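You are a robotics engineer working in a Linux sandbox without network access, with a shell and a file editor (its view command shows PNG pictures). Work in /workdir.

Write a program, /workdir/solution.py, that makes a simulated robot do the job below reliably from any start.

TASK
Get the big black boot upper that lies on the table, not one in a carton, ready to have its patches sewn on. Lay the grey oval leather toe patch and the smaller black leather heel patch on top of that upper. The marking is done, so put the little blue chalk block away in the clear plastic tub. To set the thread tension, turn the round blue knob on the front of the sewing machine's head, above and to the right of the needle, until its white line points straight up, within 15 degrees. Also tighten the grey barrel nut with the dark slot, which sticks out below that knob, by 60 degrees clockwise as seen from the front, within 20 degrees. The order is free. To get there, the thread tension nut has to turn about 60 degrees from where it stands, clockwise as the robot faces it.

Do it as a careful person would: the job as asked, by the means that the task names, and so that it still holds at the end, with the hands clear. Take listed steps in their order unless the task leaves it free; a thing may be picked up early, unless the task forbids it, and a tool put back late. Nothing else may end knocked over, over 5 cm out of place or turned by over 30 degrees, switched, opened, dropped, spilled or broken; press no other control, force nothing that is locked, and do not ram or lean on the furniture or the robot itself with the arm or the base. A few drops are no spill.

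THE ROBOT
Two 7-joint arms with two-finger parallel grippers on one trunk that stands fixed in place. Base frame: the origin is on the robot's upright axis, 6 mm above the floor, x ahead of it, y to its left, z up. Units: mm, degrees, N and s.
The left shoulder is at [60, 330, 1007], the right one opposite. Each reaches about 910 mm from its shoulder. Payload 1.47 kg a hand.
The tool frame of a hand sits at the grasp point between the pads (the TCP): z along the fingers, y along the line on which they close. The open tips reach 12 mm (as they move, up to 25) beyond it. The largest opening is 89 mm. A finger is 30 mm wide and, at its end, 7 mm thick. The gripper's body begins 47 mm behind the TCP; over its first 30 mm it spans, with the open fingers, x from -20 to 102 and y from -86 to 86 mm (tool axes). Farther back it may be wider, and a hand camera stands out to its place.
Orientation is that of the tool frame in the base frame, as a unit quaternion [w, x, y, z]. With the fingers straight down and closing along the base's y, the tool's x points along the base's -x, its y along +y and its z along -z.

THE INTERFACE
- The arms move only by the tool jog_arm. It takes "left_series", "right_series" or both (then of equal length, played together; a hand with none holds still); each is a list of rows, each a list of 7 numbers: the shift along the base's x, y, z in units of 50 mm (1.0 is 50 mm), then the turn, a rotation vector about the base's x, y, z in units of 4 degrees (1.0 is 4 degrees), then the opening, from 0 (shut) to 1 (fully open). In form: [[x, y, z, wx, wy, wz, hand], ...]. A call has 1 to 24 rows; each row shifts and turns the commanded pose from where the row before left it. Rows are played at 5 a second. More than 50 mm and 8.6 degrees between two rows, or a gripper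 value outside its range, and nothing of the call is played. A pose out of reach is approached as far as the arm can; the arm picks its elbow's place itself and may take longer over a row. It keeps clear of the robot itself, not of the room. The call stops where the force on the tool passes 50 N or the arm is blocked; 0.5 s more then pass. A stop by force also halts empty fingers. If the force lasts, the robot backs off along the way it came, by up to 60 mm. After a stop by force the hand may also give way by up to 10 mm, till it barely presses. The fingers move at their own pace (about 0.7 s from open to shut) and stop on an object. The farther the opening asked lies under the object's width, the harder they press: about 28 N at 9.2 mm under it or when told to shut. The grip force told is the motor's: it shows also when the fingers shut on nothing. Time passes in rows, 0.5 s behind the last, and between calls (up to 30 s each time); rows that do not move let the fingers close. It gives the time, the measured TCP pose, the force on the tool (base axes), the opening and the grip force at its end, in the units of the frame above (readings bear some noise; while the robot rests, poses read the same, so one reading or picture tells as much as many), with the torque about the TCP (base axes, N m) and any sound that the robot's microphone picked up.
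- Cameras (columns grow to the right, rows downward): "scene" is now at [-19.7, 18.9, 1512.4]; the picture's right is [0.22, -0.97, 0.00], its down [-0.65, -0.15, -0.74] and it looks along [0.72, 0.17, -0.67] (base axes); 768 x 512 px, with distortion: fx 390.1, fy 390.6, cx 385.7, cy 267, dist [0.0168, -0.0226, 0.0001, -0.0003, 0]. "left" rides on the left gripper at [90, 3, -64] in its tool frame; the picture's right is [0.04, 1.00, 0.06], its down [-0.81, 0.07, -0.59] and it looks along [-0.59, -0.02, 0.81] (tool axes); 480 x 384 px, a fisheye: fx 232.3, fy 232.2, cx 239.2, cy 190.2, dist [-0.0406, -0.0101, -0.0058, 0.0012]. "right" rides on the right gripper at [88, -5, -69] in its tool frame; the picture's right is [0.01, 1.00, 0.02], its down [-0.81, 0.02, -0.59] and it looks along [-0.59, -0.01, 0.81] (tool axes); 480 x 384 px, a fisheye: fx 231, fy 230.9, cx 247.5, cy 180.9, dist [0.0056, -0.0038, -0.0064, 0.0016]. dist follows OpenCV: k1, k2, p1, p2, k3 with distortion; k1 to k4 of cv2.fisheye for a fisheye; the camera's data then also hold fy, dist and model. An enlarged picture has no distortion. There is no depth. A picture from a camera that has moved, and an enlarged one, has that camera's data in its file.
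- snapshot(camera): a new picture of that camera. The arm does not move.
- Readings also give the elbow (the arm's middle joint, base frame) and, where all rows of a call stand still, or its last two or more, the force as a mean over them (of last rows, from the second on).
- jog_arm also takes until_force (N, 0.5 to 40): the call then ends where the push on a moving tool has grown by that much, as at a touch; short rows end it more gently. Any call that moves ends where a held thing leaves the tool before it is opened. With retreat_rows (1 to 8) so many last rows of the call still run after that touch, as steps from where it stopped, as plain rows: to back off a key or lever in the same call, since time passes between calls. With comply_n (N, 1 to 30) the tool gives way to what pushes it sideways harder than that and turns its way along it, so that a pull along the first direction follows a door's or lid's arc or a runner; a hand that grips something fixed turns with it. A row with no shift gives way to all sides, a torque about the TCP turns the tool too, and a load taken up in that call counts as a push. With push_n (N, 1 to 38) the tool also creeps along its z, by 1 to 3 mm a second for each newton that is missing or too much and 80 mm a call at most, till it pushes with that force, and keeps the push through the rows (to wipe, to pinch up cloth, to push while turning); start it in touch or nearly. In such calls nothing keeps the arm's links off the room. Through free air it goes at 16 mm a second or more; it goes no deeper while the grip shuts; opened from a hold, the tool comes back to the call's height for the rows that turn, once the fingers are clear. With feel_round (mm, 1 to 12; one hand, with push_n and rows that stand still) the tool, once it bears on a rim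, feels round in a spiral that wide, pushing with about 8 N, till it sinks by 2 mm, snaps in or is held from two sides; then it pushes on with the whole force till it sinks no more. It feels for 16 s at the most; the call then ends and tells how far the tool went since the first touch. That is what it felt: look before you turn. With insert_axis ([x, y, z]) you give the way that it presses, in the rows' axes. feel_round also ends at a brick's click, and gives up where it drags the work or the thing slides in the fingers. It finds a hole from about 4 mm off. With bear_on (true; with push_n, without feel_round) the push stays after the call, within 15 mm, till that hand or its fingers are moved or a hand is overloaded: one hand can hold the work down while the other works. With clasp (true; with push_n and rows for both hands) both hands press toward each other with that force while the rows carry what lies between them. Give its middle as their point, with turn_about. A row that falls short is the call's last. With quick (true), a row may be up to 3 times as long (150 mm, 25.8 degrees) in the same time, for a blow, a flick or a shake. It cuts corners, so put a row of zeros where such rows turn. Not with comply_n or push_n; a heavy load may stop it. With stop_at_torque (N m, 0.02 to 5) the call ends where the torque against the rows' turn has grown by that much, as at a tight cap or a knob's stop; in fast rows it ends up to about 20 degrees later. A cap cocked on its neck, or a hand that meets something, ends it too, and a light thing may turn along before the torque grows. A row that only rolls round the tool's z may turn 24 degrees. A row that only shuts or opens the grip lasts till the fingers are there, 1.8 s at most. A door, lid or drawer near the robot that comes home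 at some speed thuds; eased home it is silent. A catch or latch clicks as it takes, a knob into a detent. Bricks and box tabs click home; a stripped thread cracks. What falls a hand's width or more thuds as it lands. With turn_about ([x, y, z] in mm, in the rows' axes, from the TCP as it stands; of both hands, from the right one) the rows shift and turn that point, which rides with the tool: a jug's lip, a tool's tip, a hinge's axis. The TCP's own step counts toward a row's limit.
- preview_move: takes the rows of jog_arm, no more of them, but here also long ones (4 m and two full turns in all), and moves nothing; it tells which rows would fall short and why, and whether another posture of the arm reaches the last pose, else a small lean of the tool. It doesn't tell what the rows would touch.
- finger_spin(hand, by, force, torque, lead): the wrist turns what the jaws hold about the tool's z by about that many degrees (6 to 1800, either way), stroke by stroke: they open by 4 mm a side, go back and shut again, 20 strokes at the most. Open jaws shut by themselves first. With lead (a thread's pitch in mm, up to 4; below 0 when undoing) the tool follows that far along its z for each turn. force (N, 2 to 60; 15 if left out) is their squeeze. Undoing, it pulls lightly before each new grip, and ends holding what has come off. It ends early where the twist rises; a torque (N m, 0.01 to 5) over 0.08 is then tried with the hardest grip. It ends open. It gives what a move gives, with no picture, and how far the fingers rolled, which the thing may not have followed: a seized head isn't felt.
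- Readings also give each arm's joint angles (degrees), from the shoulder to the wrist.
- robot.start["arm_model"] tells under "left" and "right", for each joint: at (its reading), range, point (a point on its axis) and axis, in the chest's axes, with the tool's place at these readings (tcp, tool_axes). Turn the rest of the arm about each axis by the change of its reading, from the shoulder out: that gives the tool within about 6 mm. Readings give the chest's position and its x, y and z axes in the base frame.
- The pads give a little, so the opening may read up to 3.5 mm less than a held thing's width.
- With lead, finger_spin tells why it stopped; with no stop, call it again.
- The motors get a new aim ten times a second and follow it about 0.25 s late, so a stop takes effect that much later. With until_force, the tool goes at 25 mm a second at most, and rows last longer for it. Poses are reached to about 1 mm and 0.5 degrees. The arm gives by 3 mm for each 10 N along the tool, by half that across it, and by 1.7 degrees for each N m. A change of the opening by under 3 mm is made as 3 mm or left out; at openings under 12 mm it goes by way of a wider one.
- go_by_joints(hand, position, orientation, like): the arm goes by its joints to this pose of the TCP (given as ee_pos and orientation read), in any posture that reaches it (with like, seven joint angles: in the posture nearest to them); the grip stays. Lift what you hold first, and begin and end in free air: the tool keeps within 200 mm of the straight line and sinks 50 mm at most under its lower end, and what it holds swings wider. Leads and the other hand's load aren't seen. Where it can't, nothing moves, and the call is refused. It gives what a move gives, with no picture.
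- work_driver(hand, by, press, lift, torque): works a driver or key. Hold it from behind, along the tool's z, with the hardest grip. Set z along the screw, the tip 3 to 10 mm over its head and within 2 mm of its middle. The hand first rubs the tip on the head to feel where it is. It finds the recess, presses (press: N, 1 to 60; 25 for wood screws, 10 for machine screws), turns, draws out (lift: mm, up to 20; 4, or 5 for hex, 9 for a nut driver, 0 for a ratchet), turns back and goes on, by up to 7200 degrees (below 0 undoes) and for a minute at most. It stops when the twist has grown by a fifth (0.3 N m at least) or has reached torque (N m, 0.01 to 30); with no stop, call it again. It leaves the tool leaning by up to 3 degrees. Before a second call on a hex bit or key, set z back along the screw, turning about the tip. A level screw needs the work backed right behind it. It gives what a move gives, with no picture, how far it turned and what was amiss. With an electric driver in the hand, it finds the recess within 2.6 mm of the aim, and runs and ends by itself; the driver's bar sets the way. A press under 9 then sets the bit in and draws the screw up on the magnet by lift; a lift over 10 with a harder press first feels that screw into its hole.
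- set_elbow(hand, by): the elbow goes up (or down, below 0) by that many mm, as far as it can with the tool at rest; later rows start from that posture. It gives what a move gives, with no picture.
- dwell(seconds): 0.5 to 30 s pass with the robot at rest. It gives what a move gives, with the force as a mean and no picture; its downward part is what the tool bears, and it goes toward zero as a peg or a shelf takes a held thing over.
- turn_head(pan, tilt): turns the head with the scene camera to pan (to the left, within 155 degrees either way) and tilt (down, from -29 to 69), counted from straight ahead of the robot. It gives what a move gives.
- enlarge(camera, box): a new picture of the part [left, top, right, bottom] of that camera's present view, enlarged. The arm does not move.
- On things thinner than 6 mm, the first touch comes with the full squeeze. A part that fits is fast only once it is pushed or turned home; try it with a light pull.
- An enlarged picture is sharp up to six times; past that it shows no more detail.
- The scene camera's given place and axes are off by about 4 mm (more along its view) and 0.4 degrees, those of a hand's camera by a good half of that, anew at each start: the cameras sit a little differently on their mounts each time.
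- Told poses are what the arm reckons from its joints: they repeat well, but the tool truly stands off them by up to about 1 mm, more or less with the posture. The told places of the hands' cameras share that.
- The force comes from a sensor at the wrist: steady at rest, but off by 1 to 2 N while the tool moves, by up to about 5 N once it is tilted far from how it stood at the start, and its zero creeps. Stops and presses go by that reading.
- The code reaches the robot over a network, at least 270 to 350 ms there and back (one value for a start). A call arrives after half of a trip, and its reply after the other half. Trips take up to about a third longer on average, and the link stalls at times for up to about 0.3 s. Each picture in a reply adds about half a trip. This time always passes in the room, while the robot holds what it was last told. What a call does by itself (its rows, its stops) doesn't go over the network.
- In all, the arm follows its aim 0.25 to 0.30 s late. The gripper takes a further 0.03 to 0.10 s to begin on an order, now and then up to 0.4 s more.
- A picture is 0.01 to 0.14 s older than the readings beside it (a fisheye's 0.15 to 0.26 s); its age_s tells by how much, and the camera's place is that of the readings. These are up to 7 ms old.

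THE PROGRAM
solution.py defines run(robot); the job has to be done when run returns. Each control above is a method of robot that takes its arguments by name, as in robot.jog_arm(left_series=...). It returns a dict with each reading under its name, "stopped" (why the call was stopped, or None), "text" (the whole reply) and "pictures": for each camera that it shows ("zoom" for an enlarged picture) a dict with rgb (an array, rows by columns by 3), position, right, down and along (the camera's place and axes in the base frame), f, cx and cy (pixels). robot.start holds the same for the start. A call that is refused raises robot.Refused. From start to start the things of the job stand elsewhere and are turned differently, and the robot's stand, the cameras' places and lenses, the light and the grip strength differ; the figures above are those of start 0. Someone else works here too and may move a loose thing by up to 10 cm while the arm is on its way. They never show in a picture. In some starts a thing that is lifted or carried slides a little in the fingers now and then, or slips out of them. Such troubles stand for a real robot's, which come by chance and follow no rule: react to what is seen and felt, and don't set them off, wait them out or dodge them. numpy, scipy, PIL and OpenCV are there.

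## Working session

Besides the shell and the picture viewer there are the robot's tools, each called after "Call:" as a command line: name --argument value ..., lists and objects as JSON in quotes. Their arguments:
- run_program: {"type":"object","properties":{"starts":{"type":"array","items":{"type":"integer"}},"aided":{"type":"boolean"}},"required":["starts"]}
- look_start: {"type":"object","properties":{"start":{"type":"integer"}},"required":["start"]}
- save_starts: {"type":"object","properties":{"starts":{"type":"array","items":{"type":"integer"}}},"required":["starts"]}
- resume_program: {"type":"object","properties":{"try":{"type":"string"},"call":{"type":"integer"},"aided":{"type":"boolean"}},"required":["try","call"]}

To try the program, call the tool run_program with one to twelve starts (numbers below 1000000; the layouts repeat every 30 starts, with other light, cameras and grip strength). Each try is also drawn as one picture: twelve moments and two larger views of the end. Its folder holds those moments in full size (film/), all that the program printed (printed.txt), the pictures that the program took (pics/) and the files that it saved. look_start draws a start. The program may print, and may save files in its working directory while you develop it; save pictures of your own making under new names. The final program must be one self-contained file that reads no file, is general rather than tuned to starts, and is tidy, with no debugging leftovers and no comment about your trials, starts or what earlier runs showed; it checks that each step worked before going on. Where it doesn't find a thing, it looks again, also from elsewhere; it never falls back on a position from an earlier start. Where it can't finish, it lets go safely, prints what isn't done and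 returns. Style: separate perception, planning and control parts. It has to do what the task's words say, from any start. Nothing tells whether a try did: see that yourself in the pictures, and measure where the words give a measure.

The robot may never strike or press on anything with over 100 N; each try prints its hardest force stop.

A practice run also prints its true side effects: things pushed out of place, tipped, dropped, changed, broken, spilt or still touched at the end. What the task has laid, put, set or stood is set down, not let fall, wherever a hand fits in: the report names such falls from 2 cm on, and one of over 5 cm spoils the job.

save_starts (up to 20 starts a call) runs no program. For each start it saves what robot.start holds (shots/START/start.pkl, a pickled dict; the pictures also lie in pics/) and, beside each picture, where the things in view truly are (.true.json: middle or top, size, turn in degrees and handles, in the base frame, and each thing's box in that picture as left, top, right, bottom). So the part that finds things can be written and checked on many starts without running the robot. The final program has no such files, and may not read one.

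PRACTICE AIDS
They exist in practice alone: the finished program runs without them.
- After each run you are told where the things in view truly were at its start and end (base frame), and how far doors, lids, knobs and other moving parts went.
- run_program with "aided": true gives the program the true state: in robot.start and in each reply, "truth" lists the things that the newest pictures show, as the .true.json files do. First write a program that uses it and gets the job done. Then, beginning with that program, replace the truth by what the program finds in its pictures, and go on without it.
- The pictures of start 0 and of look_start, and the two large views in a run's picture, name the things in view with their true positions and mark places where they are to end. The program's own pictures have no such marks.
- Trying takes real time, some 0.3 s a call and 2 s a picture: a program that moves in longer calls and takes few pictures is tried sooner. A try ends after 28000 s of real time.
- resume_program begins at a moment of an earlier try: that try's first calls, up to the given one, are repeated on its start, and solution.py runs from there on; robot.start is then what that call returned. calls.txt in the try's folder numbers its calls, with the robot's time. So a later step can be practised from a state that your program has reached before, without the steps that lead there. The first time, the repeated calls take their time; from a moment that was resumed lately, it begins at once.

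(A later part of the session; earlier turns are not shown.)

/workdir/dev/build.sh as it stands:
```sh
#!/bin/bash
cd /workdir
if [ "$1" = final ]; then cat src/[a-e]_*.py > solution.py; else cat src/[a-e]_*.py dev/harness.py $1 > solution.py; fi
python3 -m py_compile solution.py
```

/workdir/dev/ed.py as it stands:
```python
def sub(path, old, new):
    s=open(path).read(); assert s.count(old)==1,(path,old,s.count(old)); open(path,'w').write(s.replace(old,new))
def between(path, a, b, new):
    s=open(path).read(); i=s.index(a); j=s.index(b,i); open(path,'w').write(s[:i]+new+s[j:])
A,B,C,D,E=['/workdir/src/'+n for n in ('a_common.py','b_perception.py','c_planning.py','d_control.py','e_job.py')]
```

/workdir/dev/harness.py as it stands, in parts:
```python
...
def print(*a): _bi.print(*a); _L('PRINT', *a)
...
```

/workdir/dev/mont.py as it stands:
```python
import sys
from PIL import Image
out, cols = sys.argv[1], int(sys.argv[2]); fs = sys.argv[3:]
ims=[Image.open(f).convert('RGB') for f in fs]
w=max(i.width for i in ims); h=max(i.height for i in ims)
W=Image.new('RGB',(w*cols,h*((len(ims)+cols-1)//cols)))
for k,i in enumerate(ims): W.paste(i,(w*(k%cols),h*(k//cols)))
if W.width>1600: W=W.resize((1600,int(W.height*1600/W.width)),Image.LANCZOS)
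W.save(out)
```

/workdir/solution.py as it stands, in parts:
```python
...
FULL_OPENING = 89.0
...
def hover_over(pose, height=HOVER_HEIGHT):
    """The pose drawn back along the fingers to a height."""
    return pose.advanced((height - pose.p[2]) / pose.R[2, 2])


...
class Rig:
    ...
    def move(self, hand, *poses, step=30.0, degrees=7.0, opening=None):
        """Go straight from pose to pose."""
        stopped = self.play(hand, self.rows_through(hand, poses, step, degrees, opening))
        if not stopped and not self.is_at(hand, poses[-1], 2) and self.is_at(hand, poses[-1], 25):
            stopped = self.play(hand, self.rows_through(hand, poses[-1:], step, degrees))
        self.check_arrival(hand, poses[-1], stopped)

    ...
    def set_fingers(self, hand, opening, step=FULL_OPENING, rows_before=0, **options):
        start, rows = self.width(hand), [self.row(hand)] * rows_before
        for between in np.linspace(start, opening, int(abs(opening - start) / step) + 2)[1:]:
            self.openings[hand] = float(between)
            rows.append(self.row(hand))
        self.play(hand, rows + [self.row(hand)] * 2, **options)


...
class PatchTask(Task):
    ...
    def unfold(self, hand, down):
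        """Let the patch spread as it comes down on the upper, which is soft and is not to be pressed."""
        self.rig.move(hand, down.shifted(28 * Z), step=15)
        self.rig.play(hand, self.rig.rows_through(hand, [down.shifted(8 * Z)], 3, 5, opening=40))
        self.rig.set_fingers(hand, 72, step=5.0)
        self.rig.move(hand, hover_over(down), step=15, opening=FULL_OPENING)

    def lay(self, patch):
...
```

Call:
run_program --starts '[65,68,69,71,72,73,74,76]' --aided true

```text
start 65: the program ran to its end; ended at 344 s after 189 calls; force stops 0; side effects: none; picture: runs/032_start65/film.png
truly, at the start (base frame, mm): grey toe patch middle [535.0, -300.0, 767.0], its own corners [[502.0, -343.0, 767.0], [568.0, -343.0, 767.0], [558.0, -258.0, 767.0], [513.0, -258.0, 767.0]], 100% lying open; boot upper at the machine middle [696.0, 129.0, 784.0], its own corners [[470.0, 203.0, 712.0], [444.0, -47.0, 725.0], [941.0, 45.0, 771.0], [836.0, 261.0, 767.0]], 93% lying open; black heel patch middle [549.0, -151.0, 767.0], its own corners [[515.0, -191.0, 767.0], [574.0, -197.0, 767.0], [574.0, -110.0, 767.0], [531.0, -106.0, 767.0]], 100% lying open; blue chalk holder middle [612.0, 402.0, 780.0], turned -37.0 degrees; clear tub middle [688.0, 483.0, 803.0], turned 117.0 degrees; blue pre-tension knob middle [647.0, -81.0, 1134.0], turned to -70.0 degrees (shut -90.0, open 90.0); thread tension nut middle [653.0, -35.0, 1063.0], turned to 0.0 degrees (shut -90.0, open 90.0); counter reset key middle [633.0, -302.0, 1126.0], slid to -0.0 (shut 0.0, open 2.0); back-tack key middle [630.0, -338.0, 1126.0], slid to -0.0 (shut 0.0, open 2.0)
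truly, at the end (base frame, mm): grey toe patch middle [590.0, 100.0, 796.0], its own corners [[572.0, 49.0, 791.0], [635.0, 71.0, 799.0], [596.0, 147.0, 802.0], [555.0, 133.0, 792.0]], 100% lying open; boot upper at the machine middle [693.0, 130.0, 782.0], its own corners [[467.0, 208.0, 711.0], [444.0, -43.0, 717.0], [938.0, 45.0, 767.0], [835.0, 262.0, 767.0]], 92% lying open; black heel patch middle [693.0, 132.0, 809.0], its own corners [[671.0, 86.0, 795.0], [729.0, 97.0, 794.0], [707.0, 176.0, 822.0], [664.0, 169.0, 820.0]], 100% lying open; blue chalk holder middle [684.0, 482.0, 784.0], turned 14.0 degrees; clear tub middle [688.0, 483.0, 803.0], turned 117.0 degrees; blue pre-tension knob middle [647.0, -81.0, 1134.0], turned to -1.0 degrees (shut -90.0, open 90.0); thread tension nut middle [653.0, -35.0, 1063.0], turned to 59.9 degrees (shut -90.0, open 90.0)
truly, parts that move: blue pre-tension knob turns from -90 (shut) to 90 (open) degrees: -70 at the start, -70.1 to -1 on the way, -1 at the end; thread tension nut turns from -90 (shut) to 90 (open) degrees: 0 at the start, 0 to 59.9 on the way, 59.9 at the end; counter reset key slides from 0 (shut) to 2 (open) mm: -0 at the start, -0 to -0 on the way, -0 at the end; back-tack key slides from 0 (shut) to 2 (open) mm: -0 at the start, -0 to -0 on the way, -0 at the end; thread take-up slides from 0 (shut) to 45 (open) mm: -0 at the start, -0 to -0 on the way, -0 at the end; half-stitch key slides from 0 (shut) to 2 (open) mm: -0 at the start, -0 to -0 on the way, -0 at the end; large stitch key slides from 0 (shut) to 2 (open) mm: -0 at the start, -0 to -0 on the way, -0 at the end; needle bar slides from 0 (shut) to 28 (open) mm: -0 at the start, -0 to -0 on the way, -0 at the end

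start 68: the program ran to its end; ended at 345 s after 178 calls; force stops 0; side effects: none; picture: runs/032_start68/film.png
truly, at the start (base frame, mm): grey toe patch middle [576.0, -306.0, 770.0], its own corners [[548.0, -352.0, 770.0], [614.0, -345.0, 770.0], [594.0, -261.0, 770.0], [549.0, -266.0, 770.0]], 100% lying open; boot upper at the machine middle [685.0, 138.0, 787.0], its own corners [[453.0, 186.0, 714.0], [456.0, -65.0, 728.0], [939.0, 84.0, 773.0], [810.0, 286.0, 769.0]], 93% lying open; black heel patch middle [572.0, -156.0, 770.0], its own corners [[544.0, -200.0, 770.0], [603.0, -199.0, 770.0], [593.0, -112.0, 770.0], [549.0, -114.0, 770.0]], 100% lying open; blue chalk holder middle [739.0, 492.0, 783.0], turned 162.0 degrees; clear tub middle [834.0, 390.0, 808.0], turned 115.0 degrees; blue pre-tension knob middle [662.0, -76.0, 1137.0], turned to -70.0 degrees (shut -90.0, open 90.0); thread tension nut middle [662.0, -29.0, 1065.0], turned to 0.0 degrees (shut -90.0, open 90.0); thread take-up middle [676.0, 11.0, 1181.0], slid to -0.0 (shut 0.0, open 45.0); counter reset key middle [674.0, -297.0, 1129.0], slid to -0.0 (shut 0.0, open 2.0); back-tack key middle [675.0, -333.0, 1129.0], slid to -0.0 (shut 0.0, open 2.0); half-stitch key middle [686.0, -13.0, 1041.0], slid to -0.0 (shut 0.0, open 2.0); large stitch key middle [686.0, -13.0, 1021.0], slid to -0.0 (shut 0.0, open 2.0); power switch middle [673.0, -372.0, 1131.0], turned to 12.0 degrees (shut -12.0, open 12.0); stitch length dial middle [688.0, -328.0, 1029.0], turned to 0.0 degrees (shut -60.0, open 60.0)
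truly, at the end (base frame, mm): grey toe patch middle [579.0, 111.0, 799.0], its own corners [[573.0, 57.0, 794.0], [629.0, 91.0, 804.0], [576.0, 158.0, 804.0], [539.0, 136.0, 793.0]], 100% lying open; boot upper at the machine middle [681.0, 141.0, 784.0], its own corners [[449.0, 193.0, 712.0], [454.0, -58.0, 717.0], [933.0, 83.0, 770.0], [807.0, 288.0, 769.0]], 92% lying open; black heel patch middle [681.0, 147.0, 813.0], its own corners [[658.0, 101.0, 801.0], [716.0, 111.0, 799.0], [697.0, 191.0, 825.0], [654.0, 185.0, 824.0]], 100% lying open; blue chalk holder middle [846.0, 395.0, 787.0], turned -171.0 degrees; clear tub middle [835.0, 391.0, 808.0], turned 115.0 degrees; blue pre-tension knob middle [662.0, -76.0, 1137.0], turned to -0.5 degrees (shut -90.0, open 90.0); thread tension nut middle [662.0, -29.0, 1065.0], turned to 59.9 degrees (shut -90.0, open 90.0)
truly, parts that move: blue pre-tension knob turns from -90 (shut) to 90 (open) degrees: -70 at the start, -70 to -0.5 on the way, -0.5 at the end; thread tension nut turns from -90 (shut) to 90 (open) degrees: 0 at the start, 0 to 59.9 on the way, 59.9 at the end; thread take-up slides from 0 (shut) to 45 (open) mm: -0 at the start, -0 to -0 on the way, -0 at the end; counter reset key slides from 0 (shut) to 2 (open) mm: -0 at the start, -0 to -0 on the way, -0 at the end; back-tack key slides from 0 (shut) to 2 (open) mm: -0 at the start, -0 to -0 on the way, -0 at the end; half-stitch key slides from 0 (shut) to 2 (open) mm: -0 at the start, -0 to -0 on the way, -0 at the end; large stitch key slides from 0 (shut) to 2 (open) mm: -0 at the start, -0 to -0 on the way, -0 at the end; power switch turns from -12 (shut) to 12 (open) degrees: 12 at the start, 12 to 12 on the way, 12 at the end

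start 69: the program ran to its end; ended at 354 s after 181 calls; force stops 0; side effects: none; picture: runs/032_start69/film.png
truly, at the start (base frame, mm): grey toe patch middle [580.0, -322.0, 767.0], its own corners [[552.0, -368.0, 767.0], [619.0, -360.0, 767.0], [597.0, -277.0, 767.0], [553.0, -282.0, 767.0]], 100% lying open; boot upper at the machine middle [685.0, 124.0, 784.0], its own corners [[452.0, 169.0, 712.0], [458.0, -82.0, 725.0], [939.0, 72.0, 771.0], [808.0, 273.0, 767.0]], 93% lying open; black heel patch middle [575.0, -172.0, 767.0], its own corners [[547.0, -216.0, 767.0], [606.0, -214.0, 767.0], [595.0, -128.0, 767.0], [551.0, -129.0, 767.0]], 100% lying open; blue chalk holder middle [692.0, 365.0, 780.0], turned -74.0 degrees; clear tub middle [851.0, 393.0, 804.0], turned 136.0 degrees; blue pre-tension knob middle [664.0, -90.0, 1134.0], turned to -70.0 degrees (shut -90.0, open 90.0); thread tension nut middle [663.0, -44.0, 1063.0], turned to 0.0 degrees (shut -90.0, open 90.0); thread take-up middle [676.0, -4.0, 1178.0], slid to -0.0 (shut 0.0, open 45.0); counter reset key middle [677.0, -311.0, 1126.0], slid to -0.0 (shut 0.0, open 2.0); large stitch key middle [687.0, -28.0, 1019.0], slid to -0.0 (shut 0.0, open 2.0); back-tack key middle [679.0, -347.0, 1126.0], slid to -0.0 (shut 0.0, open 2.0); power switch middle [678.0, -386.0, 1129.0], turned to 12.0 degrees (shut -12.0, open 12.0); stitch length dial middle [692.0, -343.0, 1026.0], turned to 0.0 degrees (shut -60.0, open 60.0); presser bar middle [717.0, 28.0, 992.0], slid to -0.0 (shut 0.0, open 12.0)
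truly, at the end (base frame, mm): grey toe patch middle [566.0, 97.0, 794.0], its own corners [[547.0, 47.0, 788.0], [610.0, 66.0, 799.0], [575.0, 144.0, 799.0], [534.0, 132.0, 787.0]], 100% lying open; boot upper at the machine middle [682.0, 126.0, 782.0], its own corners [[448.0, 175.0, 712.0], [456.0, -76.0, 716.0], [935.0, 71.0, 767.0], [807.0, 274.0, 767.0]], 92% lying open; black heel patch middle [672.0, 123.0, 809.0], its own corners [[634.0, 88.0, 801.0], [692.0, 78.0, 791.0], [702.0, 160.0, 818.0], [659.0, 168.0, 822.0]], 100% lying open; blue chalk holder middle [868.0, 386.0, 784.0], turned 3.0 degrees; clear tub middle [854.0, 389.0, 804.0], turned 136.0 degrees; blue pre-tension knob middle [664.0, -90.0, 1134.0], turned to -0.9 degrees (shut -90.0, open 90.0); thread tension nut middle [663.0, -44.0, 1063.0], turned to 59.8 degrees (shut -90.0, open 90.0)
truly, parts that move: blue pre-tension knob turns from -90 (shut) to 90 (open) degrees: -70 at the start, -70 to -0.9 on the way, -0.9 at the end; thread tension nut turns from -90 (shut) to 90 (open) degrees: 0 at the start, 0 to 59.8 on the way, 59.8 at the end; thread take-up slides from 0 (shut) to 45 (open) mm: -0 at the start, -0 to -0 on the way, -0 at the end; counter reset key slides from 0 (shut) to 2 (open) mm: -0 at the start, -0 to -0 on the way, -0 at the end; large stitch key slides from 0 (shut) to 2 (open) mm: -0 at the start, -0 to -0 on the way, -0 at the end; back-tack key slides from 0 (shut) to 2 (open) mm: -0 at the start, -0 to -0 on the way, -0 at the end; power switch turns from -12 (shut) to 12 (open) degrees: 12 at the start, 12 to 12 on the way, 12 at the end; stitch length dial turns from -60 (shut) to 60 (open) degrees: 0 at the start, 0 to 0 on the way, 0 at the end

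start 71: the program ran to its end; ended at 350 s after 186 calls; force stops 0; side effects: none; picture: runs/032_start71/film.png
truly, at the start (base frame, mm): grey toe patch middle [558.0, -322.0, 755.0], its own corners [[529.0, -367.0, 755.0], [595.0, -361.0, 755.0], [577.0, -277.0, 755.0], [532.0, -281.0, 755.0]], 100% lying open; boot upper at the machine middle [679.0, 120.0, 772.0], its own corners [[448.0, 174.0, 699.0], [445.0, -77.0, 713.0], [931.0, 58.0, 758.0], [808.0, 265.0, 755.0]], 93% lying open; black heel patch middle [558.0, -172.0, 755.0], its own corners [[528.0, -215.0, 755.0], [588.0, -215.0, 755.0], [580.0, -128.0, 755.0], [536.0, -128.0, 755.0]], 100% lying open; blue chalk holder middle [701.0, 494.0, 769.0], turned -47.0 degrees; clear tub middle [843.0, 437.0, 794.0], turned 107.0 degrees; blue pre-tension knob middle [650.0, -94.0, 1122.0], turned to -70.0 degrees (shut -90.0, open 90.0); thread tension nut middle [651.0, -47.0, 1050.0], turned to 0.0 degrees (shut -90.0, open 90.0); counter reset key middle [656.0, -315.0, 1114.0], slid to -0.0 (shut 0.0, open 2.0)
truly, at the end (base frame, mm): grey toe patch middle [576.0, 91.0, 784.0], its own corners [[565.0, 38.0, 779.0], [625.0, 66.0, 787.0], [578.0, 138.0, 789.0], [539.0, 120.0, 779.0]], 100% lying open; boot upper at the machine middle [677.0, 121.0, 770.0], its own corners [[444.0, 179.0, 700.0], [444.0, -72.0, 704.0], [928.0, 57.0, 755.0], [807.0, 265.0, 755.0]], 92% lying open; black heel patch middle [667.0, 132.0, 800.0], its own corners [[631.0, 95.0, 790.0], [689.0, 87.0, 785.0], [695.0, 170.0, 809.0], [651.0, 177.0, 809.0]], 100% lying open; blue chalk holder middle [857.0, 441.0, 773.0], turned 15.0 degrees; clear tub middle [845.0, 438.0, 794.0], turned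 106.0 degrees; blue pre-tension knob middle [650.0, -94.0, 1122.0], turned to -0.9 degrees (shut -90.0, open 90.0); thread tension nut middle [651.0, -47.0, 1050.0], turned to 59.7 degrees (shut -90.0, open 90.0)
truly, parts that move: blue pre-tension knob turns from -90 (shut) to 90 (open) degrees: -70 at the start, -70 to -0.9 on the way, -0.9 at the end; thread tension nut turns from -90 (shut) to 90 (open) degrees: 0 at the start, 0 to 59.7 on the way, 59.7 at the end; counter reset key slides from 0 (shut) to 2 (open) mm: -0 at the start, -0 to -0 on the way, -0 at the end; thread take-up slides from 0 (shut) to 45 (open) mm: -0 at the start, -0 to -0 on the way, -0 at the end; half-stitch key slides from 0 (shut) to 2 (open) mm: -0 at the start, -0 to -0 on the way, -0 at the end; large stitch key slides from 0 (shut) to 2 (open) mm: -0 at the start, -0 to -0 on the way, -0 at the end; presser bar slides from 0 (shut) to 12 (open) mm: -0 at the start, -0 to -0 on the way, -0 at the end; roller foot turns from 0 (shut) to 360 (open) degrees: -0 at the start, -0 to -0 on the way, -0 at the end

start 72: the program ran to its end; ended at 346 s after 186 calls; force stops 0; side effects: none; picture: runs/032_start72/film.png
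truly, at the start (base frame, mm): grey toe patch middle [532.0, -378.0, 766.0], its own corners [[498.0, -420.0, 766.0], [565.0, -421.0, 766.0], [555.0, -336.0, 766.0], [511.0, -335.0, 766.0]], 100% lying open; boot upper at the machine middle [700.0, 48.0, 783.0], its own corners [[476.0, 126.0, 710.0], [445.0, -123.0, 724.0], [944.0, -41.0, 769.0], [843.0, 178.0, 765.0]], 93% lying open; black heel patch middle [548.0, -229.0, 766.0], its own corners [[514.0, -269.0, 766.0], [573.0, -275.0, 766.0], [575.0, -188.0, 766.0], [531.0, -184.0, 766.0]], 100% lying open; blue chalk holder middle [792.0, 265.0, 779.0], turned 154.0 degrees; clear tub middle [691.0, 377.0, 803.0], turned -126.0 degrees; blue pre-tension knob middle [648.0, -161.0, 1133.0], turned to -70.0 degrees (shut -90.0, open 90.0); thread tension nut middle [654.0, -115.0, 1061.0], turned to 0.0 degrees (shut -90.0, open 90.0); counter reset key middle [630.0, -382.0, 1125.0], slid to -0.0 (shut 0.0, open 2.0); back-tack key middle [626.0, -417.0, 1125.0], slid to -0.0 (shut 0.0, open 2.0); power switch middle [619.0, -456.0, 1127.0], turned to 12.0 degrees (shut -12.0, open 12.0); half-stitch key middle [681.0, -102.0, 1037.0], slid to -0.0 (shut 0.0, open 2.0); large stitch key middle [680.0, -102.0, 1017.0], slid to -0.0 (shut 0.0, open 2.0); stitch length dial middle [640.0, -415.0, 1025.0], turned to 0.0 degrees (shut -60.0, open 60.0)
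truly, at the end (base frame, mm): grey toe patch middle [597.0, 18.0, 795.0], its own corners [[582.0, -33.0, 790.0], [643.0, -9.0, 797.0], [602.0, 66.0, 800.0], [561.0, 50.0, 791.0]], 100% lying open; boot upper at the machine middle [698.0, 49.0, 781.0], its own corners [[473.0, 132.0, 711.0], [445.0, -119.0, 716.0], [941.0, -40.0, 766.0], [843.0, 179.0, 765.0]], 92% lying open; black heel patch middle [691.0, 69.0, 812.0], its own corners [[655.0, 32.0, 802.0], [714.0, 24.0, 800.0], [719.0, 107.0, 822.0], [676.0, 114.0, 820.0]], 100% lying open; blue chalk holder middle [690.0, 377.0, 783.0], turned -174.0 degrees; clear tub middle [691.0, 377.0, 803.0], turned -126.0 degrees; blue pre-tension knob middle [648.0, -161.0, 1133.0], turned to -0.6 degrees (shut -90.0, open 90.0); thread tension nut middle [654.0, -115.0, 1061.0], turned to 59.5 degrees (shut -90.0, open 90.0)
truly, parts that move: blue pre-tension knob turns from -90 (shut) to 90 (open) degrees: -70 at the start, -70 to -0.6 on the way, -0.6 at the end; thread tension nut turns from -90 (shut) to 90 (open) degrees: 0 at the start, 0 to 59.5 on the way, 59.5 at the end; counter reset key slides from 0 (shut) to 2 (open) mm: -0 at the start, -0 to -0 on the way, -0 at the end; back-tack key slides from 0 (shut) to 2 (open) mm: -0 at the start, -0 to -0 on the way, -0 at the end; power switch turns from -12 (shut) to 12 (open) degrees: 12 at the start, 12 to 12 on the way, 12 at the end; half-stitch key slides from 0 (shut) to 2 (open) mm: -0 at the start, -0 to -0 on the way, -0 at the end; large stitch key slides from 0 (shut) to 2 (open) mm: -0 at the start, -0 to -0 on the way, -0 at the end; stitch length dial turns from -60 (shut) to 60 (open) degrees: 0 at the start, 0 to 0 on the way, 0 at the end

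start 73: the program ran to its end; ended at 346 s after 187 calls; force stops 0; side effects: none; picture: runs/032_start73/film.png
truly, at the start (base frame, mm): grey toe patch middle [545.0, -218.0, 757.0], its own corners [[518.0, -265.0, 757.0], [584.0, -255.0, 757.0], [561.0, -172.0, 757.0], [516.0, -179.0, 757.0]], 100% lying open; boot upper at the machine middle [638.0, 231.0, 774.0], its own corners [[404.0, 270.0, 701.0], [416.0, 19.0, 715.0], [893.0, 185.0, 760.0], [757.0, 383.0, 757.0]], 93% lying open; black heel patch middle [535.0, -68.0, 757.0], its own corners [[508.0, -113.0, 757.0], [568.0, -109.0, 757.0], [554.0, -23.0, 757.0], [511.0, -26.0, 757.0]], 100% lying open; blue chalk holder middle [673.0, 445.0, 770.0], turned -55.0 degrees; clear tub middle [789.0, 527.0, 794.0], turned 153.0 degrees; blue pre-tension knob middle [622.0, 16.0, 1124.0], turned to -70.0 degrees (shut -90.0, open 90.0); thread tension nut middle [620.0, 62.0, 1052.0], turned to 0.0 degrees (shut -90.0, open 90.0); counter reset key middle [642.0, -204.0, 1116.0], slid to -0.0 (shut 0.0, open 2.0); back-tack key middle [644.0, -240.0, 1116.0], slid to -0.0 (shut 0.0, open 2.0); power switch middle [644.0, -279.0, 1118.0], turned to 12.0 degrees (shut -12.0, open 12.0); large stitch key middle [644.0, 79.0, 1009.0], slid to -0.0 (shut 0.0, open 2.0)
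truly, at the end (base frame, mm): grey toe patch middle [501.0, 213.0, 778.0], its own corners [[483.0, 162.0, 774.0], [543.0, 182.0, 792.0], [509.0, 260.0, 780.0], [470.0, 247.0, 763.0]], 100% lying open; boot upper at the machine middle [634.0, 233.0, 772.0], its own corners [[399.0, 277.0, 701.0], [414.0, 26.0, 705.0], [889.0, 184.0, 757.0], [756.0, 384.0, 757.0]], 92% lying open; black heel patch middle [625.0, 245.0, 801.0], its own corners [[602.0, 200.0, 790.0], [660.0, 209.0, 789.0], [640.0, 290.0, 811.0], [597.0, 284.0, 808.0]], 100% lying open; blue chalk holder middle [805.0, 532.0, 774.0], turned 11.0 degrees; clear tub middle [789.0, 527.0, 794.0], turned 153.0 degrees; blue pre-tension knob middle [622.0, 16.0, 1124.0], turned to -0.9 degrees (shut -90.0, open 90.0); thread tension nut middle [620.0, 62.0, 1052.0], turned to 59.7 degrees (shut -90.0, open 90.0)
truly, parts that move: blue pre-tension knob turns from -90 (shut) to 90 (open) degrees: -70 at the start, -70 to -0.9 on the way, -0.9 at the end; thread tension nut turns from -90 (shut) to 90 (open) degrees: 0 at the start, 0 to 59.7 on the way, 59.7 at the end; counter reset key slides from 0 (shut) to 2 (open) mm: -0 at the start, -0 to -0 on the way, -0 at the end; back-tack key slides from 0 (shut) to 2 (open) mm: -0 at the start, -0 to -0 on the way, -0 at the end; power switch turns from -12 (shut) to 12 (open) degrees: 12 at the start, 12 to 12 on the way, 12 at the end; large stitch key slides from 0 (shut) to 2 (open) mm: -0 at the start, -0 to -0 on the way, -0 at the end; thread take-up slides from 0 (shut) to 45 (open) mm: -0 at the start, -0 to -0 on the way, -0 at the end; half-stitch key slides from 0 (shut) to 2 (open) mm: -0 at the start, -0 to -0 on the way, -0 at the end

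start 74: the program ran to its end; ended at 357 s after 189 calls; force stops 0; side effects: none; picture: runs/032_start74/film.png
truly, at the start (base frame, mm): grey toe patch middle [518.0, -252.0, 760.0], its own corners [[493.0, -299.0, 760.0], [558.0, -288.0, 760.0], [533.0, -206.0, 760.0], [489.0, -213.0, 760.0]], 100% lying open; boot upper at the machine middle [602.0, 198.0, 777.0], its own corners [[367.0, 233.0, 704.0], [385.0, -18.0, 718.0], [858.0, 158.0, 763.0], [718.0, 353.0, 759.0]], 93% lying open; black heel patch middle [506.0, -102.0, 760.0], its own corners [[480.0, -148.0, 760.0], [539.0, -143.0, 760.0], [524.0, -57.0, 760.0], [480.0, -61.0, 760.0]], 100% lying open; blue chalk holder middle [554.0, 409.0, 773.0], turned -93.0 degrees; clear tub middle [789.0, 515.0, 797.0], turned 12.0 degrees; blue pre-tension knob middle [591.0, -17.0, 1127.0], turned to -70.0 degrees (shut -90.0, open 90.0); thread tension nut middle [588.0, 30.0, 1055.0], turned to 0.0 degrees (shut -90.0, open 90.0); counter reset key middle [615.0, -236.0, 1119.0], slid to -0.0 (shut 0.0, open 2.0); back-tack key middle [618.0, -272.0, 1119.0], slid to -0.0 (shut 0.0, open 2.0); power switch middle [619.0, -311.0, 1121.0], turned to 12.0 degrees (shut -12.0, open 12.0); half-stitch key middle [611.0, 48.0, 1031.0], slid to -0.0 (shut 0.0, open 2.0); large stitch key middle [612.0, 47.0, 1011.0], slid to -0.0 (shut 0.0, open 2.0); stitch length dial middle [631.0, -267.0, 1019.0], turned to 0.0 degrees (shut -60.0, open 60.0); presser bar middle [639.0, 104.0, 985.0], slid to -0.0 (shut 0.0, open 12.0); roller foot middle [633.0, 109.0, 955.0], turned to -0.0 degrees (shut 0.0, open 360.0); handwheel middle [699.0, -366.0, 1134.0], turned to 0.0 degrees (shut 0.0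, open 360.0)
truly, at the end (base frame, mm): grey toe patch middle [509.0, 167.0, 791.0], its own corners [[499.0, 114.0, 784.0], [558.0, 144.0, 793.0], [510.0, 214.0, 796.0], [470.0, 195.0, 787.0]], 100% lying open; boot upper at the machine middle [600.0, 200.0, 775.0], its own corners [[363.0, 239.0, 705.0], [383.0, -12.0, 709.0], [855.0, 157.0, 760.0], [718.0, 354.0, 759.0]], 92% lying open; black heel patch middle [591.0, 210.0, 804.0], its own corners [[558.0, 170.0, 794.0], [617.0, 167.0, 788.0], [616.0, 250.0, 813.0], [573.0, 253.0, 812.0]], 100% lying open; blue chalk holder middle [802.0, 521.0, 777.0], turned -167.0 degrees; clear tub middle [789.0, 515.0, 797.0], turned 12.0 degrees; blue pre-tension knob middle [591.0, -17.0, 1127.0], turned to -1.1 degrees (shut -90.0, open 90.0); thread tension nut middle [588.0, 30.0, 1055.0], turned to 59.7 degrees (shut -90.0, open 90.0)
truly, parts that move: blue pre-tension knob turns from -90 (shut) to 90 (open) degrees: -70 at the start, -70 to -1.1 on the way, -1.1 at the end; thread tension nut turns from -90 (shut) to 90 (open) degrees: 0 at the start, 0 to 59.7 on the way, 59.7 at the end; counter reset key slides from 0 (shut) to 2 (open) mm: -0 at the start, -0 to -0 on the way, -0 at the end; back-tack key slides from 0 (shut) to 2 (open) mm: -0 at the start, -0 to -0 on the way, -0 at the end; power switch turns from -12 (shut) to 12 (open) degrees: 12 at the start, 12 to 12 on the way, 12 at the end; half-stitch key slides from 0 (shut) to 2 (open) mm: -0 at the start, -0 to -0 on the way, -0 at the end; large stitch key slides from 0 (shut) to 2 (open) mm: -0 at the start, -0 to -0 on the way, -0 at the end; stitch length dial turns from -60 (shut) to 60 (open) degrees: 0 at the start, 0 to 0 on the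 way, 0 at the end

start 76: the program ran to its end; ended at 350 s after 182 calls; force stops 0; side effects: none; picture: runs/032_start76/film.png
truly, at the start (base frame, mm): grey toe patch middle [576.0, -297.0, 752.0], its own corners [[546.0, -342.0, 752.0], [612.0, -337.0, 752.0], [595.0, -253.0, 752.0], [550.0, -256.0, 752.0]], 100% lying open; boot upper at the machine middle [703.0, 143.0, 769.0], its own corners [[473.0, 200.0, 697.0], [466.0, -51.0, 710.0], [954.0, 77.0, 756.0], [834.0, 285.0, 752.0]], 93% lying open; black heel patch middle [578.0, -147.0, 752.0], its own corners [[548.0, -190.0, 752.0], [607.0, -191.0, 752.0], [600.0, -104.0, 752.0], [557.0, -104.0, 752.0]], 100% lying open; blue chalk holder middle [729.0, 422.0, 766.0], turned -128.0 degrees; clear tub middle [816.0, 476.0, 790.0], turned 173.0 degrees; blue pre-tension knob middle [671.0, -70.0, 1119.0], turned to -70.0 degrees (shut -90.0, open 90.0); thread tension nut middle [673.0, -24.0, 1048.0], turned to 0.0 degrees (shut -90.0, open 90.0); counter reset key middle [674.0, -291.0, 1111.0], slid to -0.0 (shut 0.0, open 2.0)
truly, at the end (base frame, mm): grey toe patch middle [597.0, 111.0, 780.0], its own corners [[590.0, 58.0, 776.0], [647.0, 92.0, 784.0], [594.0, 159.0, 784.0], [557.0, 137.0, 774.0]], 100% lying open; boot upper at the machine middle [701.0, 144.0, 767.0], its own corners [[469.0, 206.0, 697.0], [465.0, -46.0, 701.0], [951.0, 77.0, 752.0], [833.0, 286.0, 752.0]], 92% lying open; black heel patch middle [695.0, 155.0, 796.0], its own corners [[667.0, 112.0, 785.0], [727.0, 117.0, 782.0], [714.0, 198.0, 806.0], [670.0, 196.0, 804.0]], 100% lying open; blue chalk holder middle [830.0, 483.0, 770.0], turned -166.0 degrees; clear tub middle [817.0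, 477.0, 790.0], turned 173.0 degrees; blue pre-tension knob middle [671.0, -70.0, 1119.0], turned to -0.2 degrees (shut -90.0, open 90.0); thread tension nut middle [673.0, -24.0, 1048.0], turned to 59.7 degrees (shut -90.0, open 90.0)
truly, parts that move: blue pre-tension knob turns from -90 (shut) to 90 (open) degrees: -70 at the start, -70.3 to -0.2 on the way, -0.2 at the end; thread tension nut turns from -90 (shut) to 90 (open) degrees: 0 at the start, 0 to 59.7 on the way, 59.7 at the end; counter reset key slides from 0 (shut) to 2 (open) mm: -0 at the start, -0 to -0 on the way, -0 at the end; large stitch key slides from 0 (shut) to 2 (open) mm: -0 at the start, -0 to -0 on the way, -0 at the end; half-stitch key slides from 0 (shut) to 2 (open) mm: -0 at the start, -0 to -0 on the way, -0 at the end; roller foot turns from 0 (shut) to 360 (open) degrees: -0 at the start, -0 to -0 on the way, -0 at the end; hook cover turns from 0 (shut) to 120 (open) degrees: -0 at the start, -0 to -0 on the way, -0 at the end; needle bar slides from 0 (shut) to 28 (open) mm: -0 at the start, -0 to -0 on the way, -0 at the end
```

```bash
cd /workdir && grep -E "plan_patch|find_covered|find_height|find_upper" runs/032_start73/log.txt | cut -c1-150; grep -E "TRUE (grey|black)" runs/032_start73/log.txt | tail -2;  python3 dev/mont.py /tmp/m.png 4 $(for s in 73 69 74 65; do ls runs/032_start$s/pics/*zoom.png | tail -1; done)
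```

```text
  > find_upper Sheet([ 38.2 225.8] h13 a93104) (0.2s) 
  > plan_patch [[  4.2 231.4], Plan(right q[  29.   18.    0.  106.   -0.   55. -155.] Pose([-102.2  -79.1  135. ] z[ 0.  0. -1.] x[-1.    0.02  0.  ]
  > find_height 48.00 (0.2s) {'height': np.float64(0.91)}
  > find_upper Sheet([ 37.4 227.6] h12 a92910) (0.2s) 
  > find_covered [Sheet([  9.3 229. ] h60 a3628)] (0.1s) 
  > plan_patch [[-87.8 191.7], Plan(right q[ -34.   16.   50.  117.  -15.   54. -153.] Pose([-103.7 -228.9  135. ] z[ 0.  0. -1.] x[-0.99  0.13  0.  ]
  > find_height 25.00 (0.2s) {'height': np.float64(0.75)}
  > find_upper Sheet([ 37.4 228.6] h12 a92948) (0.2s) 
  > find_covered [Sheet([-108.6  201.6] h-84 a4760)] (0.1s) 
     TRUE black heel patch [  9.1 227.9  46.2] {'lies_open': 1.0} [[-17, 185, 35], [41, 189, 33], [28, 272, 56], [-16, 269, 53]]
     TRUE grey toe patch [-116.9  205.2   23.2] {'lies_open': 1.0} [[-139, 156, 19], [-77, 171, 37], [-105, 251, 25], [-145, 241, 8]]
```

View /tmp/m.png

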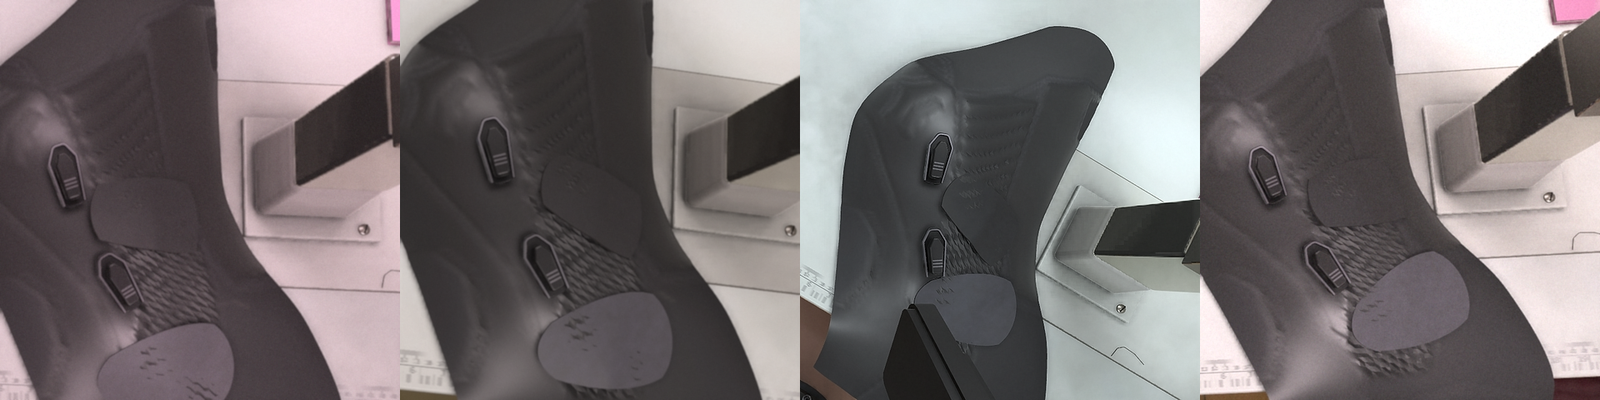

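```bash
cd /workdir && cat > dev/t20.py <<'EOF'
import sys,re,numpy as np
np.set_printoptions(precision=0,suppress=True)
for run in sys.argv[1:]:
    L=open(run+'/log.txt').read().split('\n'); seats=[]; seat=None; P={'black':[], 'grey':[]}
    for l in L:
        m=re.search(r'> plan_patch \[\[([^\]]*)\].*\.\. Pose\(\[[^\]]*\] z\[([^\]]*)\]',l)
        if m: seat=(np.array(m.group(1).split(),float),np.degrees(np.arccos(-float(m.group(2).split()[2]))))
        if '> unfold' in l: seats.append(seat)
        m=re.search(r'TRUE (black|grey) \w+ patch \[([^\]]*)\]',l)
        if m and len(seats)>(m.group(1)=='grey'): P[m.group(1)].append(np.array(m.group(2).split(),float))
    if len(seats)==2 and P['grey'] and P['black']:
        a,b=P['black'][-1],P['grey'][-1]
        print(run[5:],seats[0][0],'l%.0f'%seats[0][1],a[:2]-seats[0][0],'|',seats[1][0],'l%.0f'%seats[1][1],b[:2]-seats[1][0],'creep',b-P['grey'][0],'gap %.0f'%np.linalg.norm(a-b))
EOF
python3 dev/t20.py runs/028_* runs/03*
```

```text
(no output)
```

```bash
cd /workdir; ls -la dev/t20.py; grep -n -E "unfold|TRUE (black|grey)|> lay" runs/032_start73/log.txt | cut -c1-120; grep "> plan_patch" runs/032_start73/log.txt; python3 dev/t20.py runs/032_start73
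```

```text
-rw-r--r-- 1 agent agent 902 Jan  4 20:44 dev/t20.py
17:     TRUE grey toe patch [-104.2 -229.3   -6.4] {'lies_open': 1.0} [[-135, -274, -6], [-68, -269, -6], [-85, -185, -6
19:     TRUE black heel patch [-103.   -78.9   -6.4] {'lies_open': 1.0} [[-133, -122, -6], [-73, -122, -6], [-81, -35, -
203:     TRUE black heel patch [-102.9  -77.6    2.2] {'lies_open': 1.0} [[-133, -121, 2], [-74, -121, 2], [-81, -34, 2]
207:     TRUE black heel patch [-100.   -78.9    9.2] {'lies_open': 0.61} [[-130, -97, 2], [-72, -102, 2], [-79, -53, 2]
210:     TRUE black heel patch [-102.   -78.7   39.2] {'lies_open': 0.21} [[-133, -85, 28], [-74, -89, 26], [-82, -73, 1
212:     TRUE black heel patch [-99.  -77.9  45.2] {'lies_open': 0.2} [[-130, -85, 33], [-71, -88, 32], [-78, -71, 22], 
214:     TRUE black heel patch [-100.   -77.9   45.2] {'lies_open': 0.2} [[-130, -85, 33], [-71, -88, 32], [-78, -71, 22
217:     TRUE black heel patch [-19.8 202.9 115.2] {'lies_open': 0.23} [[-38, 191, 91], [14, 201, 119], [7, 216, 105], [
219:     TRUE black heel patch [-18.8 202.9 115.2] {'lies_open': 0.23} [[-37, 191, 90], [14, 201, 119], [7, 216, 105], [
221:     TRUE black heel patch [  6.4 232.1 116.2] {'lies_open': 0.24} [[-10, 221, 91], [40, 232, 119], [34, 246, 106], 
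223:     TRUE black heel patch [  7.4 232.  116.2] {'lies_open': 0.24} [[-10, 221, 91], [40, 232, 120], [35, 246, 106], 
227:     TRUE black heel patch [  6.5 233.1  78.2] {'lies_open': 0.24} [[-11, 221, 54], [40, 231, 82], [34, 246, 69], [-
230:     TRUE black heel patch [  4.3 230.2  69.2] {'lies_open': 0.54} [[-13, 203, 39], [41, 214, 61], [26, 259, 73], [-
233:     TRUE black heel patch [ 11.1 227.7  47.2] {'lies_open': 1.0} [[-15, 184, 36], [43, 189, 34], [29, 271, 57], [-1
235:  > unfold None (0.0s) 
236:  > lay None (4.6s) 
285:     TRUE grey toe patch [-105.1 -226.9    2.2] {'lies_open': 1.0} [[-135, -272, 2], [-69, -268, 2], [-86, -183, 2],
289:     TRUE grey toe patch [-103.3 -230.     9.2] {'lies_open': 0.61} [[-130, -250, 2], [-64, -248, 4], [-86, -205, 2]
292:     TRUE grey toe patch [-107.1 -227.7   39.2] {'lies_open': 0.26} [[-132, -232, 24], [-68, -245, 38], [-93, -223, 
294:     TRUE grey toe patch [-103.2 -228.    46.2] {'lies_open': 0.25} [[-128, -233, 31], [-64, -245, 44], [-89, -223, 
298:     TRUE grey toe patch [-113.1  162.8  111.2] {'lies_open': 0.26} [[-132, 151, 92], [-71, 161, 117], [-98, 174, 89
300:     TRUE grey toe patch [-113.1  162.8  111.2] {'lies_open': 0.25} [[-131, 151, 92], [-71, 161, 117], [-98, 174, 89
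302:     TRUE grey toe patch [-87.7 193.  111.2] {'lies_open': 0.27} [[-106, 180, 92], [-45, 190, 117], [-72, 203, 89], 
306:     TRUE grey toe patch [-87.8 192.   54.2] {'lies_open': 0.27} [[-107, 180, 34], [-46, 190, 59], [-73, 202, 31], [
308:     TRUE black heel patch [ 10.1 227.8  44.2] {'lies_open': 1.0} [[-16, 185, 32], [43, 188, 34], [28, 272, 55], [-1
310:     TRUE grey toe patch [-87.8 192.   54.2] {'lies_open': 0.53} [[-106, 169, 32], [-42, 182, 49], [-79, 213, 37], [
312:     TRUE black heel patch [  9.1 227.9  45.2] {'lies_open': 1.0} [[-17, 185, 33], [42, 189, 33], [28, 272, 55], [-1
314:     TRUE grey toe patch [-83.8 192.7  50.2] {'lies_open': 0.85} [[-103, 154, 39], [-39, 170, 35], [-84, 232, 34], [
316:     TRUE black heel patch [  9.1 227.9  46.2] {'lies_open': 1.0} [[-17, 185, 35], [41, 189, 33], [28, 272, 56], [-1
318:     TRUE grey toe patch [-116.9  205.2   23.2] {'lies_open': 1.0} [[-139, 156, 19], [-77, 171, 37], [-105, 251, 25]
320:  > unfold None (0.0s) 
321:  > lay None (3.9s) 
  > plan_patch [[  4.2 231.4], Plan(right q[  29.   18.    0.  106.   -0.   55. -155.] Pose([-102.2  -79.1  135. ] z[ 0.  0. -1.] x[-1.    0.02  0.  ]) .. Pose([ -8.  228.6  61.5] z[ 0.49  0.11 -0.87] x[-0.84 -0.19 -0.5 ]))] (3.7s) 
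  > plan_patch [[-87.8 191.7], Plan(right q[ -34.   16.   50.  117.  -15.   54. -153.] Pose([-103.7 -228.9  135. ] z[ 0.  0. -1.] x[-0.99  0.13  0.  ]) .. Pose([-92.1 190.8  64.5] z[ 0.17  0.04 -0.98] x[-0.96 -0.21 -0.17]))] (2.9s) 
```

```bash
cd /workdir && cat > dev/t20.py <<'EOF'
import sys,re,numpy as np
np.set_printoptions(precision=0,suppress=True)
for run in sys.argv[1:]:
    L=open(run+'/log.txt').read().split('\n'); seat=None; out=[]; state={}; hist=[]; n=0
    for l in L:
        m=re.search(r'> plan_patch \[\[([^\]]*)\].*\.\. Pose\(\[[^\]]*\] z\[([^\]]*)\]',l)
        if m: seat=(np.array(m.group(1).split(),float),np.degrees(np.arccos(-float(m.group(2).split()[2]))))
        if re.match(r'\d+ t=',l): hist.append(dict(state))
        m=re.search(r"TRUE (black|grey) \w+ patch \[([^\]]*)\] \{'lies_open': ([\d.]+)",l)
        if m: state[m.group(1)]=(np.array(m.group(2).split(),float),float(m.group(3)))
        if '> unfold' in l:
            k=('black','grey')[min(n,1)]; n+=1; a,b=hist[-1][k],state[k]
            out.append('x%4.0f l%2.0f open %.2f dz %3.0f off %-11s'%(seat[0][0],seat[1],a[1],b[0][2]-a[0][2],b[0][:2]-seat[0]))
    print(run[5:],*out,sep=' | ')
EOF
python3 dev/t20.py runs/028_* runs/03*; sed -n 304,319p runs/032_start73/log.txt | grep -v TRUE | cut -c1-150
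```

```text
028_start30 | x   7 l20 open 1.00 dz   0 off [ 5. -6.]   | x -83 l11 open 0.86 dz -28 off [-39.   4.]
028_start32 | x   2 l20 open 1.00 dz   0 off [ 2. -7.]   | x -88 l11 open 1.00 dz   0 off [ 0. -6.]  
028_start34 | x   7 l30 open 1.00 dz   0 off [4. 5.]     | x -84 l11 open 1.00 dz   0 off [ 2. -8.]  
028_start40 | x  11 l20 open 1.00 dz   0 off [-3. -6.]   | x -80 l11 open 1.00 dz   0 off [ -2. -13.]
028_start41 | x   8 l20 open 1.00 dz   0 off [  4. -21.] | x -82 l11 open 0.90 dz -17 off [ 5. -5.]  
028_start44 | x   5 l20 open 1.00 dz   0 off [ 5. -6.]   | x -85 l11 open 0.89 dz -18 off [ 3. -6.]  
028_start45 | x   6 l20 open 1.00 dz   0 off [1. 0.]     | x -84 l11 open 1.00 dz   0 off [ 4. -8.]  
028_start47 | x   5 l20 open 1.00 dz   0 off [  4. -12.] | x -86 l11 open 1.00 dz   0 off [ 2. -4.]  
030_start70 | x   4 l20 open 0.98 dz -10 off [-2. -5.]   | x -86 l11 open 1.00 dz   0 off [ 1. -9.]  
031_start61 | x   5 l20 open 1.00 dz   0 off [ -3. -17.] | x -85 l11 open 1.00 dz   0 off [  4. -16.]
031_start62 | x   3 l20 open 1.00 dz   0 off [ -0. -16.] | x -87 l11 open 0.80 dz -14 off [11.  9.]  
031_start63 | x   7 l20 open 1.00 dz   0 off [ -2. -18.] | x -80 l20 open 0.91 dz -22 off [-20.  -5.]
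031_start65
031_start66 | x   6 l20 open 1.00 dz   0 off [  4. -25.] | x -85 l11 open 1.00 dz   0 off [ 2. -9.]  
031_start67 | x   0 l20 open 1.00 dz -12 off [ -3. -10.] | x -90 l11 open 0.88 dz -20 off [ -6. -10.]
031_start75 | x   4 l20 open 1.00 dz   0 off [ 4. -4.]   | x -85 l11 open 1.00 dz   0 off [1. 4.]    
032_start65 | x   9 l30 open 1.00 dz   0 off [ 12. -12.] | x -82 l11 open 1.00 dz   0 off [  1. -12.]
032_start68 | x   9 l30 open 1.00 dz   0 off [ 6. -7.]   | x -84 l11 open 0.92 dz -19 off [-4. -0.]  
032_start69 | x   7 l20 open 1.00 dz   0 off [  3. -13.] | x -84 l11 open 0.90 dz -20 off [-15.   6.]
032_start71 | x   5 l20 open 1.00 dz   0 off [ 2. -8.]   | x -86 l11 open 1.00 dz   0 off [ 2. -8.]  
032_start72 | x   6 l20 open 1.00 dz   0 off [0. 3.]     | x -84 l11 open 1.00 dz   0 off [  1. -14.]
032_start73 | x   4 l30 open 1.00 dz   0 off [ 7. -4.]   | x -88 l11 open 0.85 dz -27 off [-29.  14.]
032_start74 | x   5 l20 open 1.00 dz   0 off [ 8. -9.]   | x -73 l11 open 1.00 dz   0 off [ -1. -22.]
032_start76 | x   0 l30 open 1.00 dz   0 off [ 9. -9.]   | x -91 l11 open 1.00 dz   0 off [  2. -14.]
  > find_height 25.00 (0.2s) {'height': np.float64(0.75)}
166 t=302 jog r [-92.1 190.1  77.5] F [-0.2, -0.3, 0.8] w 13.7 q [  28   56   38   67  -42   61 -128]  
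167 t=305 jog r [-92.6 191.   56.9] F [-0.3, -0.4, 0.2] w 40.3 q [  28   58   37   67  -42   60 -127]  
168 t=308 jog r [-92.4 190.9  57. ] F [-0.3, -0.3, -0.1] w 72.0 q [  28   58   37   67  -42   60 -127]  
169 t=310 jog r [-106.7  188.3  135.5] F [-0.3, -0.2, -0.3] w 88.6 q [  27   50   40   68  -39   66 -128]  
```

```bash
cd /workdir && cat > /tmp/e4.py <<'EOF'
import sys; sys.path.insert(0,'/workdir/dev')
from ed import *
sub(E,'''        self.rig.set_fingers(hand, 72, step=5.0)
        self.rig.move(hand, hover_over(down), step=15, opening=FULL_OPENING)
''','''        self.rig.set_fingers(hand, FULL_OPENING, step=5.0)
        self.rig.move(hand, hover_over(down), step=15)
''')
EOF
python3 /tmp/e4.py && dev/build.sh && grep -n -A7 "def unfold" solution.py
```

```text
1543:    def unfold(self, hand, down):
1544-        """Let the patch spread as it comes down on the upper, which is soft and is not to be pressed."""
1545-        self.rig.move(hand, down.shifted(28 * Z), step=15)
1546-        self.rig.play(hand, self.rig.rows_through(hand, [down.shifted(8 * Z)], 3, 5, opening=40))
1547-        self.rig.set_fingers(hand, FULL_OPENING, step=5.0)
1548-        self.rig.move(hand, hover_over(down), step=15)
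1549-
1550-    def lay(self, patch):
```

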